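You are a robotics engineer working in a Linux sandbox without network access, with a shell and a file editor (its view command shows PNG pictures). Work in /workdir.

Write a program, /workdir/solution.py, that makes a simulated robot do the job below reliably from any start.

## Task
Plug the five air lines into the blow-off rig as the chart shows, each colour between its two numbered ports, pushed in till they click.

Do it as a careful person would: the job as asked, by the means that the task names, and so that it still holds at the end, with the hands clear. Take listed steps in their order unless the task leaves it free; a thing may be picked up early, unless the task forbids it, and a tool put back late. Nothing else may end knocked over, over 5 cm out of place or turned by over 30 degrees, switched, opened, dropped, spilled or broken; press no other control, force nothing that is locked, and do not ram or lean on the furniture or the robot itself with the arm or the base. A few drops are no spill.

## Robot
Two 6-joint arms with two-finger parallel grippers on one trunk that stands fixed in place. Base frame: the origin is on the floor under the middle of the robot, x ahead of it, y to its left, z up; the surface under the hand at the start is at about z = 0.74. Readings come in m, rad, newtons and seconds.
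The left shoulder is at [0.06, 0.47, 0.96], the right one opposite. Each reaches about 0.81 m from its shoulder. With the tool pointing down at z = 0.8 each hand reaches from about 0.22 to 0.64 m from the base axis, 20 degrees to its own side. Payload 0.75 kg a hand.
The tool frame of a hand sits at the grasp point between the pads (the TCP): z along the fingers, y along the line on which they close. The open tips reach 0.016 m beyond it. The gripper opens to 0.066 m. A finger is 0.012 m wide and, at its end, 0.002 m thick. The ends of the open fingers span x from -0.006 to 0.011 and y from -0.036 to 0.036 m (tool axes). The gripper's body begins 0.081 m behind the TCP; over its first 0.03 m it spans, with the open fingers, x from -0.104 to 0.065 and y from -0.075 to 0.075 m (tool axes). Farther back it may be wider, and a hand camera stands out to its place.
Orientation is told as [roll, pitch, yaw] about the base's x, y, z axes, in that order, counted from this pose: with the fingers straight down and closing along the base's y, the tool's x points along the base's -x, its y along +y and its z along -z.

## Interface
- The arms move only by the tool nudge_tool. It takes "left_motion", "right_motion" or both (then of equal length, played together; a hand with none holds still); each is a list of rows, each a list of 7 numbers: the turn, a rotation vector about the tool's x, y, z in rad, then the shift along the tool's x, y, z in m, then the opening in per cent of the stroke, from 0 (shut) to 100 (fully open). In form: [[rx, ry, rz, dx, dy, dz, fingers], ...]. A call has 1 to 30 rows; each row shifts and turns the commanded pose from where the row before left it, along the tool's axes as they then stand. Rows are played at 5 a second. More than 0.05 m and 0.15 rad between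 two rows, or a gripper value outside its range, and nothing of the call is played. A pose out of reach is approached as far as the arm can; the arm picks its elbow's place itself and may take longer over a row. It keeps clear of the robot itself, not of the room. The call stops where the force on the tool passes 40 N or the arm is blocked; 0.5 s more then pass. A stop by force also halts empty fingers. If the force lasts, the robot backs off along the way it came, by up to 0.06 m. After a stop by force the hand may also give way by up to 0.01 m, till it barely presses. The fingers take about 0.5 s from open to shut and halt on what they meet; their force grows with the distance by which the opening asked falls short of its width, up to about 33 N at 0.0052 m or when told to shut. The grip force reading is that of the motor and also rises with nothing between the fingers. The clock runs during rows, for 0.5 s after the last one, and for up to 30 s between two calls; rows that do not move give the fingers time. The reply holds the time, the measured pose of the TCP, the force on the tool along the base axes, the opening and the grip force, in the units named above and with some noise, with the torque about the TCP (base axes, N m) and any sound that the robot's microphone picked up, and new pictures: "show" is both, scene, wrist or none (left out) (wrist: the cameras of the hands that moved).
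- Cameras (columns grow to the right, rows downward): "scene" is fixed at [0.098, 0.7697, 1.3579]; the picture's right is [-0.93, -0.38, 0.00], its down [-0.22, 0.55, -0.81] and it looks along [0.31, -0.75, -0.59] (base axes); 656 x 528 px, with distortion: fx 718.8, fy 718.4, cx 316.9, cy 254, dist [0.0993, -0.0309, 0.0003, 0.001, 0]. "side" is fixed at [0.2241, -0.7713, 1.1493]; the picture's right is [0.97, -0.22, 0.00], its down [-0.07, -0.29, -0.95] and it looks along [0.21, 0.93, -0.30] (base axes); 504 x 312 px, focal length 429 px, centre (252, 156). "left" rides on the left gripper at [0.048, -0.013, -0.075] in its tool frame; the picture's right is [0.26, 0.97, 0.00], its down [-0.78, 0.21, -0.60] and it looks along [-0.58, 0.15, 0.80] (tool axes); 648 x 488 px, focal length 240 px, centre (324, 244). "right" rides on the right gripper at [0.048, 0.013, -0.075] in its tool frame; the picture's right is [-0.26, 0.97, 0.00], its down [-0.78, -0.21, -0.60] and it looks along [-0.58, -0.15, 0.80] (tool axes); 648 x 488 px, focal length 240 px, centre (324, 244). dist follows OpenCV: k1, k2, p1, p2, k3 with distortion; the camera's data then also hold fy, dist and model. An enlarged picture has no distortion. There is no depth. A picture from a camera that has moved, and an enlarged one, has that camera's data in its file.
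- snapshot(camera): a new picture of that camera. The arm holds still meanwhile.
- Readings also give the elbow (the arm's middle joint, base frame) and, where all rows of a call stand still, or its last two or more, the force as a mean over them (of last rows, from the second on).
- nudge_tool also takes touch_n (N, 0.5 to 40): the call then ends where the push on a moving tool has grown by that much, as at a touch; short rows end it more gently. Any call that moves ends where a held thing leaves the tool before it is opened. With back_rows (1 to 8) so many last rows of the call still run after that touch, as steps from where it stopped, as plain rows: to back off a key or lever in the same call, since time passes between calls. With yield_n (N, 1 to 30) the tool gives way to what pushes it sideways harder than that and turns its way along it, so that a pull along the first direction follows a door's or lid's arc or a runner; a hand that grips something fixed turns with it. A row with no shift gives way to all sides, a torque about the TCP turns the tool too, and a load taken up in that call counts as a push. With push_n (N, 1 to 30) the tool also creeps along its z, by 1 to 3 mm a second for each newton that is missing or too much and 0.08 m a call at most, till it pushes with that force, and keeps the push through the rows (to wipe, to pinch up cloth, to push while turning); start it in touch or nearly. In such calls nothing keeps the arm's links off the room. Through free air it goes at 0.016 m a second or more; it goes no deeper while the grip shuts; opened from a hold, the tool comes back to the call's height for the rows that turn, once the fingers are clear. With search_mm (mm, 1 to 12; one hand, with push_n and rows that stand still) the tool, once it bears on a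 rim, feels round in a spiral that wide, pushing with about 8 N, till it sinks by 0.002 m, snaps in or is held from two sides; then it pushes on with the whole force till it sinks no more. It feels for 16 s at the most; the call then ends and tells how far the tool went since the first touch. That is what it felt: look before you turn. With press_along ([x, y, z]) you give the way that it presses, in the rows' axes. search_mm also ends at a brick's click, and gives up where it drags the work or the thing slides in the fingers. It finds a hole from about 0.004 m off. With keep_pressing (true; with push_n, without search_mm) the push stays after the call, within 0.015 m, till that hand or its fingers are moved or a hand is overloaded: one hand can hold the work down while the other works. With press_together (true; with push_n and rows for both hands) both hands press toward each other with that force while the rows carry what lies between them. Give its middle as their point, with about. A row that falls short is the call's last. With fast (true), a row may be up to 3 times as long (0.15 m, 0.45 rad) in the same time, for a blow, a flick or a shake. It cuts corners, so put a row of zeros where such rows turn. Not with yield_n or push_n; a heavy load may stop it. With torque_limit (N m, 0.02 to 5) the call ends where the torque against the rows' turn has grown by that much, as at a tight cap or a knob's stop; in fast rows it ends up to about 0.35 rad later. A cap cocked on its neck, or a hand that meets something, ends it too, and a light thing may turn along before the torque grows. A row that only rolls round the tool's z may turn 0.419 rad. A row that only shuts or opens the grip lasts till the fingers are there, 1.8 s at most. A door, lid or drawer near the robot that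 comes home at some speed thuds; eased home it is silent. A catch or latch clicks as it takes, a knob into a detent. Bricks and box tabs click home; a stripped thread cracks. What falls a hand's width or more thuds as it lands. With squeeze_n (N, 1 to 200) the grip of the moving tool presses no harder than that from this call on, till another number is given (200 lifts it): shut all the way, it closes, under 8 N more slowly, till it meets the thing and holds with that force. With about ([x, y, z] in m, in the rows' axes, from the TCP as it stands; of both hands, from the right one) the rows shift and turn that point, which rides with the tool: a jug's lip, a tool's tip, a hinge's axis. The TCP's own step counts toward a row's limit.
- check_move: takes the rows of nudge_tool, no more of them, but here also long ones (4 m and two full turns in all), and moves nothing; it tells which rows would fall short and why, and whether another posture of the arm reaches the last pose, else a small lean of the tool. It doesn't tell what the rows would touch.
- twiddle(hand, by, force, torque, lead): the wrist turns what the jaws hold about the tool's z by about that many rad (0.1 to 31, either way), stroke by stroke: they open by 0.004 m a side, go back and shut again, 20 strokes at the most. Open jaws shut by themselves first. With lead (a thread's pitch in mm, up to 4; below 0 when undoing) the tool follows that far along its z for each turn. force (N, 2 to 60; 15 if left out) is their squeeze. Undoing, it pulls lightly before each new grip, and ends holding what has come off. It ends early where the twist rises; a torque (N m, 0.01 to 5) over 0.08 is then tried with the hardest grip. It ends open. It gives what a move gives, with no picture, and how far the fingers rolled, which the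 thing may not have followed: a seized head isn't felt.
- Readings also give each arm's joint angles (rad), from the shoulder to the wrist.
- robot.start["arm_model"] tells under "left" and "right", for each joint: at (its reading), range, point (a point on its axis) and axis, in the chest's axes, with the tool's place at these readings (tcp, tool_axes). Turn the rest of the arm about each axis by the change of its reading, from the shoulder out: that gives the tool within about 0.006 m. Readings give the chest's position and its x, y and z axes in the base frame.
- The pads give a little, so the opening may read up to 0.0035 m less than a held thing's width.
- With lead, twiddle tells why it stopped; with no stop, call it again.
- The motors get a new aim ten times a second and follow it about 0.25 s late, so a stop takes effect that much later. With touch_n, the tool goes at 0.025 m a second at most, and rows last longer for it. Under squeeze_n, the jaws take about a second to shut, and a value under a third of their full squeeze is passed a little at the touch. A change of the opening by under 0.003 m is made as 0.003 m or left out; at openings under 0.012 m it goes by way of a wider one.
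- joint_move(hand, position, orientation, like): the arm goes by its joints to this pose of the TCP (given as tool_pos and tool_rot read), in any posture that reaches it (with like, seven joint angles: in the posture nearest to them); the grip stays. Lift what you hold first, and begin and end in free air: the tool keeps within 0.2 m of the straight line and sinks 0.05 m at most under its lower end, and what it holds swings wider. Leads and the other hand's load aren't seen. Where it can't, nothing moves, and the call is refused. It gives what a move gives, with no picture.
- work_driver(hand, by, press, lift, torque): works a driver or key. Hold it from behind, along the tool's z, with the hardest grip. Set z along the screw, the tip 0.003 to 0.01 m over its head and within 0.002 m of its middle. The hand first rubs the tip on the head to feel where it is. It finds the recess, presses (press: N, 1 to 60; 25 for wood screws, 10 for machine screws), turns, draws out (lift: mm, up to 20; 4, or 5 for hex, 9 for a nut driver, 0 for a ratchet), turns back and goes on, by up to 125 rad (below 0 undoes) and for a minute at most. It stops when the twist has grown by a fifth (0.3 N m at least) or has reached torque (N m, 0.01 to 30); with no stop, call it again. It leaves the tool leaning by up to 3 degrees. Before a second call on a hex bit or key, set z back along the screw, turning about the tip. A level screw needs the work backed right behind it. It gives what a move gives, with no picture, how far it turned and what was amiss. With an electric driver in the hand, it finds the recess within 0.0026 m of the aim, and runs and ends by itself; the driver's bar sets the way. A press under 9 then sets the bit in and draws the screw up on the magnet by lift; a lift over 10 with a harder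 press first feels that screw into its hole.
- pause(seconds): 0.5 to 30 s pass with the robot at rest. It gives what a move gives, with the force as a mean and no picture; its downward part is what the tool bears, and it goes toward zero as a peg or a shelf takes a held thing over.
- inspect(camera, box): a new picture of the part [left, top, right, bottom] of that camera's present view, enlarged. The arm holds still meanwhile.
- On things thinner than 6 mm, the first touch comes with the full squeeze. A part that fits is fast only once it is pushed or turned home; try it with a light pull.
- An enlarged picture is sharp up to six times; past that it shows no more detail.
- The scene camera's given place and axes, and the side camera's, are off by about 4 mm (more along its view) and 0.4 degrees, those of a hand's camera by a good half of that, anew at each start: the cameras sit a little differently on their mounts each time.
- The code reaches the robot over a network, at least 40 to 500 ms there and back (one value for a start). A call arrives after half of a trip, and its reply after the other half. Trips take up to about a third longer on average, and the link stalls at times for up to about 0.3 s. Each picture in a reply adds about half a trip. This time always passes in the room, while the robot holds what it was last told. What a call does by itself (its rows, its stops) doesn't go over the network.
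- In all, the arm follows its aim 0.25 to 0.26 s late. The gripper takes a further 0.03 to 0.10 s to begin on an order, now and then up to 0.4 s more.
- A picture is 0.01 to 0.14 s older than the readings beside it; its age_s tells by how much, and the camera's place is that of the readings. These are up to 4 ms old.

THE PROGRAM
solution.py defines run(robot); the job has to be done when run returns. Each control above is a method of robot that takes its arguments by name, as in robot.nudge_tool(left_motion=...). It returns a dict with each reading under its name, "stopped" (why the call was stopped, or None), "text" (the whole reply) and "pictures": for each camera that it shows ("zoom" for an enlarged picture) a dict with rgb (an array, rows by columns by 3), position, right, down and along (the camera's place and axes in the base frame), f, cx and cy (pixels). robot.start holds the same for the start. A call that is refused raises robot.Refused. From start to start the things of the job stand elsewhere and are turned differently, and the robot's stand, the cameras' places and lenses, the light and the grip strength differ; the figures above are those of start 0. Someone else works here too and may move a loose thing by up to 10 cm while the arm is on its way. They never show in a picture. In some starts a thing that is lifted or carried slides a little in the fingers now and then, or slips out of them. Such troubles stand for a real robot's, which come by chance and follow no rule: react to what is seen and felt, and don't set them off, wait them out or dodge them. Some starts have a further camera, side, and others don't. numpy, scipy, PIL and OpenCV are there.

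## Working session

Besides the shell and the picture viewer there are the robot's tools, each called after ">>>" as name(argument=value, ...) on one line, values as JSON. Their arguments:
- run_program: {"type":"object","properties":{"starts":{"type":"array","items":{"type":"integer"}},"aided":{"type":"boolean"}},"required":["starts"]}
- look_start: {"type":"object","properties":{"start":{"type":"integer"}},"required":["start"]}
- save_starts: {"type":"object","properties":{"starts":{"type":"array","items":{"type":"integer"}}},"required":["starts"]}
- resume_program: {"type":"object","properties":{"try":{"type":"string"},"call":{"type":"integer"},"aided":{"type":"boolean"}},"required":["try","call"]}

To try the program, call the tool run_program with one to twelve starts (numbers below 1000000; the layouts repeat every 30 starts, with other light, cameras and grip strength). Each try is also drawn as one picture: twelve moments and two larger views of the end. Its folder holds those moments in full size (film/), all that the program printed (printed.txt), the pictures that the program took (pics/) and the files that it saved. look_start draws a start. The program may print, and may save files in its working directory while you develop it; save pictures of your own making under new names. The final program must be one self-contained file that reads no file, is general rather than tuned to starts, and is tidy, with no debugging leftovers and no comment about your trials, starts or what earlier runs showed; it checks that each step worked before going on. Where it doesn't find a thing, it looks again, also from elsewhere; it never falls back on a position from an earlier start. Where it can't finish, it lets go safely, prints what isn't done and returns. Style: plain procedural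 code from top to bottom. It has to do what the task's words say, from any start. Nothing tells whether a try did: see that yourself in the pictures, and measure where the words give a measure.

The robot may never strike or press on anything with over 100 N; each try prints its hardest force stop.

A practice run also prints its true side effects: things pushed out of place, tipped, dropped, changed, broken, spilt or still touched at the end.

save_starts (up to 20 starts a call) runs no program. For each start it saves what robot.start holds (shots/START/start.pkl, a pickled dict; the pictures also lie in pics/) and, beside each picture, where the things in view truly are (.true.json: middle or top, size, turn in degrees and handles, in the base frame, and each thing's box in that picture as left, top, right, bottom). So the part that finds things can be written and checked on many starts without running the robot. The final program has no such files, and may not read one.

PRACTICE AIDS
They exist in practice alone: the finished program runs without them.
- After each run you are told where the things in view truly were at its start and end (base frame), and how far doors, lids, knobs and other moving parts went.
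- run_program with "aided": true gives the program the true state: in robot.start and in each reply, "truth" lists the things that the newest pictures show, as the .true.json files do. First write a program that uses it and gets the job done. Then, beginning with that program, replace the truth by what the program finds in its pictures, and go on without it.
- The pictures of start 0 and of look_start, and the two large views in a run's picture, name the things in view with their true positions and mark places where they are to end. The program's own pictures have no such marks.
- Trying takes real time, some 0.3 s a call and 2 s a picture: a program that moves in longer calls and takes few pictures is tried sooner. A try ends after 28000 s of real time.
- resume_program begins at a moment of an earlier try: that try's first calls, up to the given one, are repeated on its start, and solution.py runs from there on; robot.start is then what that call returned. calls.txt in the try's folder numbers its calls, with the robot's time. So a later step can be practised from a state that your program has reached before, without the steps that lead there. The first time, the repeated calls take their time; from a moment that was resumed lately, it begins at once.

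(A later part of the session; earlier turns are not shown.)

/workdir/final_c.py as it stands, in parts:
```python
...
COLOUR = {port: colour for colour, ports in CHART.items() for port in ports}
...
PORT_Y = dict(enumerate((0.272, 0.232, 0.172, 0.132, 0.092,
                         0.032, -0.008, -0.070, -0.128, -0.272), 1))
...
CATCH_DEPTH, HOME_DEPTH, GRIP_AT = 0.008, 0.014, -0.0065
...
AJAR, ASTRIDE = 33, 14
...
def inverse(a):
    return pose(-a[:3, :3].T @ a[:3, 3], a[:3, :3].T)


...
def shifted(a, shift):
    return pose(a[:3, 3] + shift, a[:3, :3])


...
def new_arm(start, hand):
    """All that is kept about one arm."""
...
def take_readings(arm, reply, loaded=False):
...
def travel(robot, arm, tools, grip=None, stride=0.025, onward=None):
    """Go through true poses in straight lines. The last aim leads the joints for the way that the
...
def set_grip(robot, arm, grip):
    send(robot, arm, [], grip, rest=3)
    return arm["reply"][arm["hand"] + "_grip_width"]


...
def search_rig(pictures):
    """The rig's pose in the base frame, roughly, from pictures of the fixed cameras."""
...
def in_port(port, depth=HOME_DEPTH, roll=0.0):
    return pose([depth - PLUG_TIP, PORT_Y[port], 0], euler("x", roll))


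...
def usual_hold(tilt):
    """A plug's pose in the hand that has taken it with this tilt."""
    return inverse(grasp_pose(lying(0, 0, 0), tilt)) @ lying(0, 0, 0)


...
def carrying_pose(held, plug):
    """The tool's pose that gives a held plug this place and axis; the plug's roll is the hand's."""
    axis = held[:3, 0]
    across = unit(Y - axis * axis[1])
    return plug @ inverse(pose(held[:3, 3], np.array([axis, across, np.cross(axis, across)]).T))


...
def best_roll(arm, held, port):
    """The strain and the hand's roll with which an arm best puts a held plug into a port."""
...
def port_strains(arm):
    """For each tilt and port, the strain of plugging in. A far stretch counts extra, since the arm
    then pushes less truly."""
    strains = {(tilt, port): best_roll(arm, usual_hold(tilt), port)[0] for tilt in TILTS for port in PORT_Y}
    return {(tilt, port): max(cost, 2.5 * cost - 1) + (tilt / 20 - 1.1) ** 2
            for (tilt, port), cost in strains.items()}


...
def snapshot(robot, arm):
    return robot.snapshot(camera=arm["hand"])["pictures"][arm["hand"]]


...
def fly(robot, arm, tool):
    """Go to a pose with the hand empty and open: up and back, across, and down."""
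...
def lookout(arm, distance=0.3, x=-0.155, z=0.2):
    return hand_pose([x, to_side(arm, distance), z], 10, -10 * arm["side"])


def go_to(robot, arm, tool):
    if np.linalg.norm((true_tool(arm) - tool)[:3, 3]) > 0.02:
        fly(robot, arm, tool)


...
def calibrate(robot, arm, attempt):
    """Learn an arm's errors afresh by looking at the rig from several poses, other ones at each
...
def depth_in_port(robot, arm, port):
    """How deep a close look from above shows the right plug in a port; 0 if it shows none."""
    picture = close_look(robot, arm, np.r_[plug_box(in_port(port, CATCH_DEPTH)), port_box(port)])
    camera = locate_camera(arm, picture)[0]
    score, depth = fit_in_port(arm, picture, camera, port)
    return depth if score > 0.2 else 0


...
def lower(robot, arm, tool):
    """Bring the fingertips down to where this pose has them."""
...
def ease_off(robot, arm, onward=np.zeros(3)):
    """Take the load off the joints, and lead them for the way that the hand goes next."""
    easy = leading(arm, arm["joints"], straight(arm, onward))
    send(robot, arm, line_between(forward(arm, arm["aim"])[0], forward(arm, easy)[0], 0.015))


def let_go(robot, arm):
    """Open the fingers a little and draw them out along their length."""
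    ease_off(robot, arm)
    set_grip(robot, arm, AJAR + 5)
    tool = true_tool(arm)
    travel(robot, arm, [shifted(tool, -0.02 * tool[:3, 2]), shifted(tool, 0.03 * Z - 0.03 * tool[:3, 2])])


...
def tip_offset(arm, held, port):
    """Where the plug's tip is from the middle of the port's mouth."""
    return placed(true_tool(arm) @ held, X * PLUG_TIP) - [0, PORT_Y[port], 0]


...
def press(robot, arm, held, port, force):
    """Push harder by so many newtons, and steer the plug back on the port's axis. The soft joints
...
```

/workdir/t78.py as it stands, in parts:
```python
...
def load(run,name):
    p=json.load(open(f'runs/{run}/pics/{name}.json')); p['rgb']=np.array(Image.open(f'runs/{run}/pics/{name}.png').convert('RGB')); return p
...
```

```bash
cd /workdir && cat > pull_tail.py <<'E'


def run(robot):
    import pickle
    START, port = __START__, __PORT__
    first = pickle.load(open("/workdir/shots/%d/start.pkl" % START, "rb"))
    arms = [new_arm(first, hand) for hand in ("left", "right")]
    rig, score = search_rig([p for n, p in first["pictures"].items() if n in ("scene", "side")])
    for arm in arms:
        arm["base"] = inverse(rig)
        take_readings(arm, robot.start)
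        arm["aim"] = arm["joints"]
        arm["strains"] = port_strains(arm)
    arm = min(arms, key=lambda arm: arm["strains"][20, port])
    print("hand", arm["hand"], "calibrated", any(calibrate(robot, arm, k) for k in range(3)))
    def truth(tag):
        r = robot.snapshot(camera=arm["hand"])
        print(tag, [t["centre"] for t in r["truth"] if t["name"] == COLOUR[port] + " air plug"])
    go_to(robot, arm, lookout(arm, arm["side"] * (PORT_Y[port] - arm["base"][1, 3]), -0.1, 0.11))
    print("seen depth", depth_in_port(robot, arm, port)); truth("before")
    held = usual_hold(20)
    tool = carrying_pose(held, in_port(port, HOME_DEPTH, best_roll(arm, held, port)[1]))
    fly(robot, arm, shifted(tool, -0.04 * tool[:3, 2]))
    travel(robot, arm, [shifted(tool, -0.03 * tool[:3, 2]), shifted(tool, -0.015 * tool[:3, 2])], AJAR + 5)
    depth_in_port(robot, arm, port)
    lower(robot, arm, tool)
    print("width", set_grip(robot, arm, 0)); truth("gripped")
    ease_off(robot, arm, -X)
    print("rest force", arm["reply"][arm["hand"] + "_wrist_force"])
    for k in range(4):
        press(robot, arm, held, port, -2.0)
        print("pull", 2 * (k + 1), "force", arm["reply"][arm["hand"] + "_wrist_force"], "tip", np.round(tip_offset(arm, held, port), 4),
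              "width", arm["reply"][arm["hand"] + "_grip_width"], "snap" in arm["reply"]["text"])
        truth("   ")
    let_go(robot, arm); truth("let go")
    fly(robot, arm, lookout(arm))
E
cat final_c.py <(sed 's/__START__/232/; s/__PORT__/1/' pull_tail.py) > solution.py && python3 -c "import solution"
```

```text
(no output)
```

>>> resume_program(try="044_start232", call=596, aided=true)

```text
start 232: the program crashed; ended at 1049 s after 13 calls; force stops 2, the hardest at 40 N; side effects: none; picture: runs/046_start232/film.png
truly, at the start (base frame, m): green air line middle [0.355, 0.333, 0.743]; green air plug middle [0.478, 0.339, 0.747], turned 81.0 degrees; green air plug middle [0.471, 0.292, 0.747], turned 81.0 degrees; blue air line middle [0.347, 0.221, 0.743]; blue air plug middle [0.461, 0.174, 0.747], turned 56.0 degrees; blue air plug middle [0.434, 0.134, 0.747], turned 56.0 degrees; yellow air line middle [0.342, 0.04, 0.743]; yellow air plug middle [0.459, 0.078, 0.747], turned 96.0 degrees; yellow air plug middle [0.464, 0.03, 0.747], turned 96.0 degrees; red air line middle [0.334, -0.027, 0.743]; red air plug middle [0.456, -0.005, 0.747], turned 89.0 degrees; red air plug middle [0.455, -0.053, 0.747], turned 89.0 degrees; black air line middle [0.348, -0.244, 0.743]; black air plug middle [0.451, -0.176, 0.747], turned 112.0 degrees; black air plug middle [0.469, -0.221, 0.747], turned 112.0 degrees; bored steel block middle [0.342, -0.335, 0.758], turned -87.0 degrees
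truly, at the end (base frame, m): green air line middle [0.423, 0.2, 0.761]; green air plug middle [0.531, 0.29, 0.78], turned 90.0 degrees; green air plug middle [0.531, 0.09, 0.78], turned 90.0 degrees; blue air line middle [0.431, 0.23, 0.762]; blue air plug middle [0.53, 0.33, 0.779], turned 91.0 degrees; blue air plug middle [0.531, 0.23, 0.78], turned 90.0 degrees; yellow air line middle [0.426, 0.042, 0.758]; yellow air plug middle [0.531, 0.15, 0.78], turned 90.0 degrees; yellow air plug middle [0.532, -0.07, 0.78], turned 90.0 degrees; red air line middle [0.445, 0.051, 0.764]; red air plug middle [0.531, 0.19, 0.78], turned 90.0 degrees; red air plug middle [0.531, -0.012, 0.78], turned 91.0 degrees; black air line middle [0.434, -0.08, 0.762]; black air plug middle [0.531, 0.05, 0.78], turned 91.0 degrees; black air plug middle [0.532, -0.214, 0.78], turned 90.0 degrees; bored steel block middle [0.342, -0.335, 0.758], turned -87.0 degrees
hand left calibrated True
Traceback (most recent call last):
  File "solution.py", line 1605, in run
    print("seen depth", depth_in_port(robot, arm, port)); truth("before")
                        ~~~~~~~~~~~~~^^^^^^^^^^^^^^^^^^
  File "solution.py", line 1252, in depth_in_port
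    score, depth = fit_in_port(arm, picture, camera, port)
                   ~~~~~~~~~~~^^^^^^^^^^^^^^^^^^^^^^^^^^^^
  File "solution.py", line 818, in fit_in_port
    image, shades = channels(picture), paints(tones(picture) - arm["bench"])
                                                               ~~~^^^^^^^^^
KeyError: 'bench'
```

```bash
cd /workdir && grep -n '"bench"' final_c.py; sed -n 655,670p final_c.py; sed -n 1191,1225p final_c.py
```

```text
667:    arm["bench"] = np.nanmedian(bench, (0, 1))
668:    return paints(seen - arm["bench"])
802:    image, shades, seat = channels(picture), paints(tones(picture) - arm["bench"]), true_seat(arm)
818:    image, shades = channels(picture), paints(tones(picture) - arm["bench"])
def tones(picture):
    """Red over green, green over blue and the brightness, all as logarithms."""
    blur = 0.6 * np.sqrt(picture["f"] / 240)
    rgb = np.log(cv2.GaussianBlur(picture["rgb"].astype(np.float32), (0, 0), blur) + 6)
    return np.dstack([rgb[..., 0] - rgb[..., 1], rgb[..., 1] - rgb[..., 2], rgb.max(2)])


def wide_paints(arm, picture, camera):
    """The paints in a whole picture, nan behind the open fingers. Notes the bench's tones."""
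    seen = tones(picture)
    seen[finger_mask(picture, true_seat(arm))] = np.nan
    bench = on_bench(picture, camera, seen, BENCH)[MAP_X < -0.02][:, np.abs(MAP_Y) < 0.31]
    arm["bench"] = np.nanmedian(bench, (0, 1))
    return paints(seen - arm["bench"])


def look_around(robot, arm):
    """A picture from the hand, the true place of its camera, and the paints in it."""
    picture = snapshot(robot, arm)
    camera = locate_camera(arm, picture)[0]
    return picture, camera, wide_paints(arm, picture, camera)


def survey(robot, arms, done):
    """Look over the bench, from more places while a plug is missing. Gives each open port's plug
    and each colour's cells on the map."""
    first, second = arms
    colours = [colour for colour, ports in CHART.items() if not done.issuperset(ports)]
    rounds = (((first, 0.06, -0.155, 0.2), (first, 0.3, -0.155, 0.2), (second, 0.3, -0.155, 0.2)),
              ((second, 0.06, -0.13, 0.11), (second, 0.2, -0.13, 0.11)),
              ((first, 0.06, -0.13, 0.11), (first, 0.2, -0.13, 0.11)),
              ((second, 0.06, -0.25, 0.2), (second, 0.36, -0.2, 0.2)),
              ((first, 0.06, -0.25, 0.2), (first, 0.36, -0.2, 0.2)))
    plugs, painted = [], []
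    for views in rounds:
        for arm, *place in views:
            give_way(robot, arms, arm)
            go_to(robot, arm, lookout(arm, *place))
            picture, camera, shades = look_around(robot, arm)
            found = find_plugs(picture, camera, shades, colours)
            plugs = distinct(plugs + found)
            painted.append(painted_cells(picture, camera, shades))
        if all(sum(plug["colour"] == colour and plug["score"] > 0.36 for plug in plugs)
               >= len(set(CHART[colour]) - done) for colour in colours):
            break
    clutter = {colour: np.concatenate([cells[colour] for cells in painted]) for colour in CHART}
    return share_out(plugs, done), clutter


# ---------------------------------------------------------------- handling one plug
```

```bash
cd /workdir && sed -i 's/^    def truth(tag):/    look_around(robot, arm)\n    def truth(tag):/' pull_tail.py && cat final_c.py <(sed 's/__START__/232/; s/__PORT__/1/' pull_tail.py) > solution.py && python3 -c "import solution" && tail -32 solution.py | head -18
```

```text
    first = pickle.load(open("/workdir/shots/%d/start.pkl" % START, "rb"))
    arms = [new_arm(first, hand) for hand in ("left", "right")]
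    rig, score = search_rig([p for n, p in first["pictures"].items() if n in ("scene", "side")])
    for arm in arms:
        arm["base"] = inverse(rig)
        take_readings(arm, robot.start)
        arm["aim"] = arm["joints"]
        arm["strains"] = port_strains(arm)
    arm = min(arms, key=lambda arm: arm["strains"][20, port])
    print("hand", arm["hand"], "calibrated", any(calibrate(robot, arm, k) for k in range(3)))
    look_around(robot, arm)
    def truth(tag):
        r = robot.snapshot(camera=arm["hand"])
        print(tag, [t["centre"] for t in r["truth"] if t["name"] == COLOUR[port] + " air plug"])
    go_to(robot, arm, lookout(arm, arm["side"] * (PORT_Y[port] - arm["base"][1, 3]), -0.1, 0.11))
    print("seen depth", depth_in_port(robot, arm, port)); truth("before")
    held = usual_hold(20)
    tool = carrying_pose(held, in_port(port, HOME_DEPTH, best_roll(arm, held, port)[1]))
```

>>> resume_program(try="044_start232", call=596, aided=true)

```text
start 232: the program ran to its end; ended at 1074 s after 37 calls; force stops 0; side effects: none; picture: runs/047_start232/film.png
truly, at the start (base frame, m): green air line middle [0.355, 0.333, 0.743]; green air plug middle [0.478, 0.339, 0.747], turned 81.0 degrees; green air plug middle [0.471, 0.292, 0.747], turned 81.0 degrees; blue air line middle [0.347, 0.221, 0.743]; blue air plug middle [0.461, 0.174, 0.747], turned 56.0 degrees; blue air plug middle [0.434, 0.134, 0.747], turned 56.0 degrees; yellow air line middle [0.342, 0.04, 0.743]; yellow air plug middle [0.459, 0.078, 0.747], turned 96.0 degrees; yellow air plug middle [0.464, 0.03, 0.747], turned 96.0 degrees; red air line middle [0.334, -0.027, 0.743]; red air plug middle [0.456, -0.005, 0.747], turned 89.0 degrees; red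 air plug middle [0.455, -0.053, 0.747], turned 89.0 degrees; black air line middle [0.348, -0.244, 0.743]; black air plug middle [0.451, -0.176, 0.747], turned 112.0 degrees; black air plug middle [0.469, -0.221, 0.747], turned 112.0 degrees; bored steel block middle [0.342, -0.335, 0.758], turned -87.0 degrees
truly, at the end (base frame, m): green air line middle [0.423, 0.2, 0.762]; green air plug middle [0.531, 0.29, 0.78], turned 90.0 degrees; green air plug middle [0.531, 0.09, 0.78], turned 90.0 degrees; blue air line middle [0.431, 0.231, 0.762]; blue air plug middle [0.53, 0.33, 0.78], turned 90.0 degrees; blue air plug middle [0.531, 0.23, 0.78], turned 90.0 degrees; yellow air line middle [0.426, 0.042, 0.758]; yellow air plug middle [0.531, 0.15, 0.78], turned 90.0 degrees; yellow air plug middle [0.532, -0.07, 0.78], turned 90.0 degrees; red air line middle [0.445, 0.051, 0.764]; red air plug middle [0.531, 0.19, 0.78], turned 90.0 degrees; red air plug middle [0.531, -0.012, 0.78], turned 91.0 degrees; black air line middle [0.434, -0.08, 0.762]; black air plug middle [0.531, 0.05, 0.78], turned 91.0 degrees; black air plug middle [0.532, -0.214, 0.78], turned 90.0 degrees; bored steel block middle [0.342, -0.335, 0.758], turned -87.0 degrees
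hand left calibrated True
seen depth 0.012034569343137253
before [[0.53, 0.33, 0.779], [0.531, 0.23, 0.78]]
width 0.0151
gripped [[0.53, 0.33, 0.779], [0.531, 0.23, 0.78]]
rest force [8.8, -1.9, -5.9]
pull 2 force [8.3, 0.1, -5.7] tip [ 0.014  -0.0001  0.0004] width 0.0151 False
    [[0.53, 0.33, 0.779], [0.531, 0.23, 0.78]]
pull 4 force [15.4, -1.4, -6.2] tip [ 0.0138 -0.0001  0.0005] width 0.0151 False
    [[0.53, 0.33, 0.78], [0.531, 0.23, 0.78]]
pull 6 force [17.2, -3.5, -6.4] tip [ 0.0138 -0.      0.0006] width 0.0151 False
    [[0.53, 0.33, 0.78], [0.531, 0.23, 0.78]]
pull 8 force [16.8, -2.3, -5.9] tip [0.0133 0.0001 0.0009] width 0.0148 False
    [[0.53, 0.33, 0.78], [0.531, 0.23, 0.78]]
let go [[0.53, 0.33, 0.78], [0.531, 0.23, 0.78]]
```

```bash
cd /workdir && cat final_c.py <(sed 's/__START__/210/; s/__PORT__/6/' pull_tail.py) > solution.py && python3 -c "import solution"
```

```text
(no output)
```

>>> resume_program(try="044_start210", call=590, aided=true)

```text
start 210: the program ran to its end; ended at 1190 s after 37 calls; force stops 0; side effects: none; picture: runs/048_start210/film.png
truly, at the start (base frame, m): green air line middle [0.302, 0.312, 0.743]; green air plug middle [0.425, 0.311, 0.747], turned 78.0 degrees; green air plug middle [0.415, 0.264, 0.747], turned 78.0 degrees; blue air line middle [0.321, 0.208, 0.743]; blue air plug middle [0.444, 0.201, 0.747], turned 76.0 degrees; blue air plug middle [0.432, 0.155, 0.747], turned 76.0 degrees; yellow air line middle [0.342, 0.015, 0.743]; yellow air plug middle [0.428, 0.103, 0.747], turned 129.0 degrees; yellow air plug middle [0.453, 0.063, 0.747], turned 125.0 degrees; red air line middle [0.348, -0.113, 0.743]; red air plug middle [0.429, -0.02, 0.747], turned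 124.0 degrees; red air plug middle [0.459, -0.059, 0.747], turned 127.0 degrees; black air line middle [0.305, -0.088, 0.745]; black air plug middle [0.422, -0.127, 0.747], turned 61.0 degrees; black air plug middle [0.398, -0.169, 0.747], turned 59.0 degrees; bored steel block middle [0.342, -0.335, 0.758], turned -87.0 degrees
truly, at the end (base frame, m): green air line middle [0.447, 0.226, 0.767]; green air plug middle [0.531, 0.29, 0.78], turned 90.0 degrees; green air plug middle [0.53, 0.091, 0.78], turned 89.0 degrees; blue air line middle [0.414, 0.271, 0.761]; blue air plug middle [0.531, 0.33, 0.78], turned 91.0 degrees; blue air plug middle [0.531, 0.23, 0.78], turned 90.0 degrees; yellow air line middle [0.427, 0.049, 0.761]; yellow air plug middle [0.531, 0.15, 0.78], turned 90.0 degrees; yellow air plug middle [0.531, -0.07, 0.78], turned 90.0 degrees; red air line middle [0.423, 0.077, 0.759]; red air plug middle [0.531, 0.19, 0.78], turned 90.0 degrees; red air plug middle [0.531, -0.012, 0.78], turned 91.0 degrees; black air line middle [0.434, -0.08, 0.762]; black air plug middle [0.531, 0.05, 0.78], turned 90.0 degrees; black air plug middle [0.531, -0.214, 0.78], turned 90.0 degrees; bored steel block middle [0.342, -0.335, 0.758], turned -87.0 degrees
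hand left calibrated True
seen depth 0.012082953012392149
before [[0.531, 0.29, 0.78], [0.53, 0.09, 0.78]]
width 0.0152
gripped [[0.531, 0.29, 0.78], [0.53, 0.09, 0.78]]
rest force [1.4, 0.2, -5.5]
pull 2 force [16.4, -11.6, -3.5] tip [ 0.0143 -0.0009 -0.0002] width 0.015 False
    [[0.531, 0.29, 0.78], [0.53, 0.09, 0.78]]
pull 4 force [5.5, -2.4, -7.6] tip [ 0.0141 -0.0005  0.0002] width 0.015 False
    [[0.531, 0.29, 0.78], [0.53, 0.09, 0.78]]
pull 6 force [18.0, -11.3, -5.0] tip [ 0.0141 -0.0002  0.0003] width 0.015 False
    [[0.531, 0.29, 0.78], [0.53, 0.09, 0.78]]
pull 8 force [24.3, -13.7, -3.5] tip [ 0.0138 -0.0002  0.0003] width 0.015 False
    [[0.531, 0.29, 0.78], [0.53, 0.09, 0.78]]
let go [[0.531, 0.29, 0.78], [0.53, 0.091, 0.78]]
```

```bash
cd /workdir && cp final_c.py solution.py && for d in runs/044_start*; do cmp -s solution.py $d/solution.py && echo -n "same " || echo -n "DIFF($d) "; done; echo; python3 -c "import solution"; tail -8 solution.py
```

```text
same same same same same same same same same same same same 
        print("Stopped:", trouble)
        for arm in arms:
            empty_hand(robot, arm)
    for port in sorted(set(PORT_Y) - home):
        print("Not done: the %s plug %s port %d" % (
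            COLOUR[port], "may not have clicked in" if port in done else "is not in", port))
    if len(home) == len(PORT_Y):
        print("All ten plugs are home.")
```

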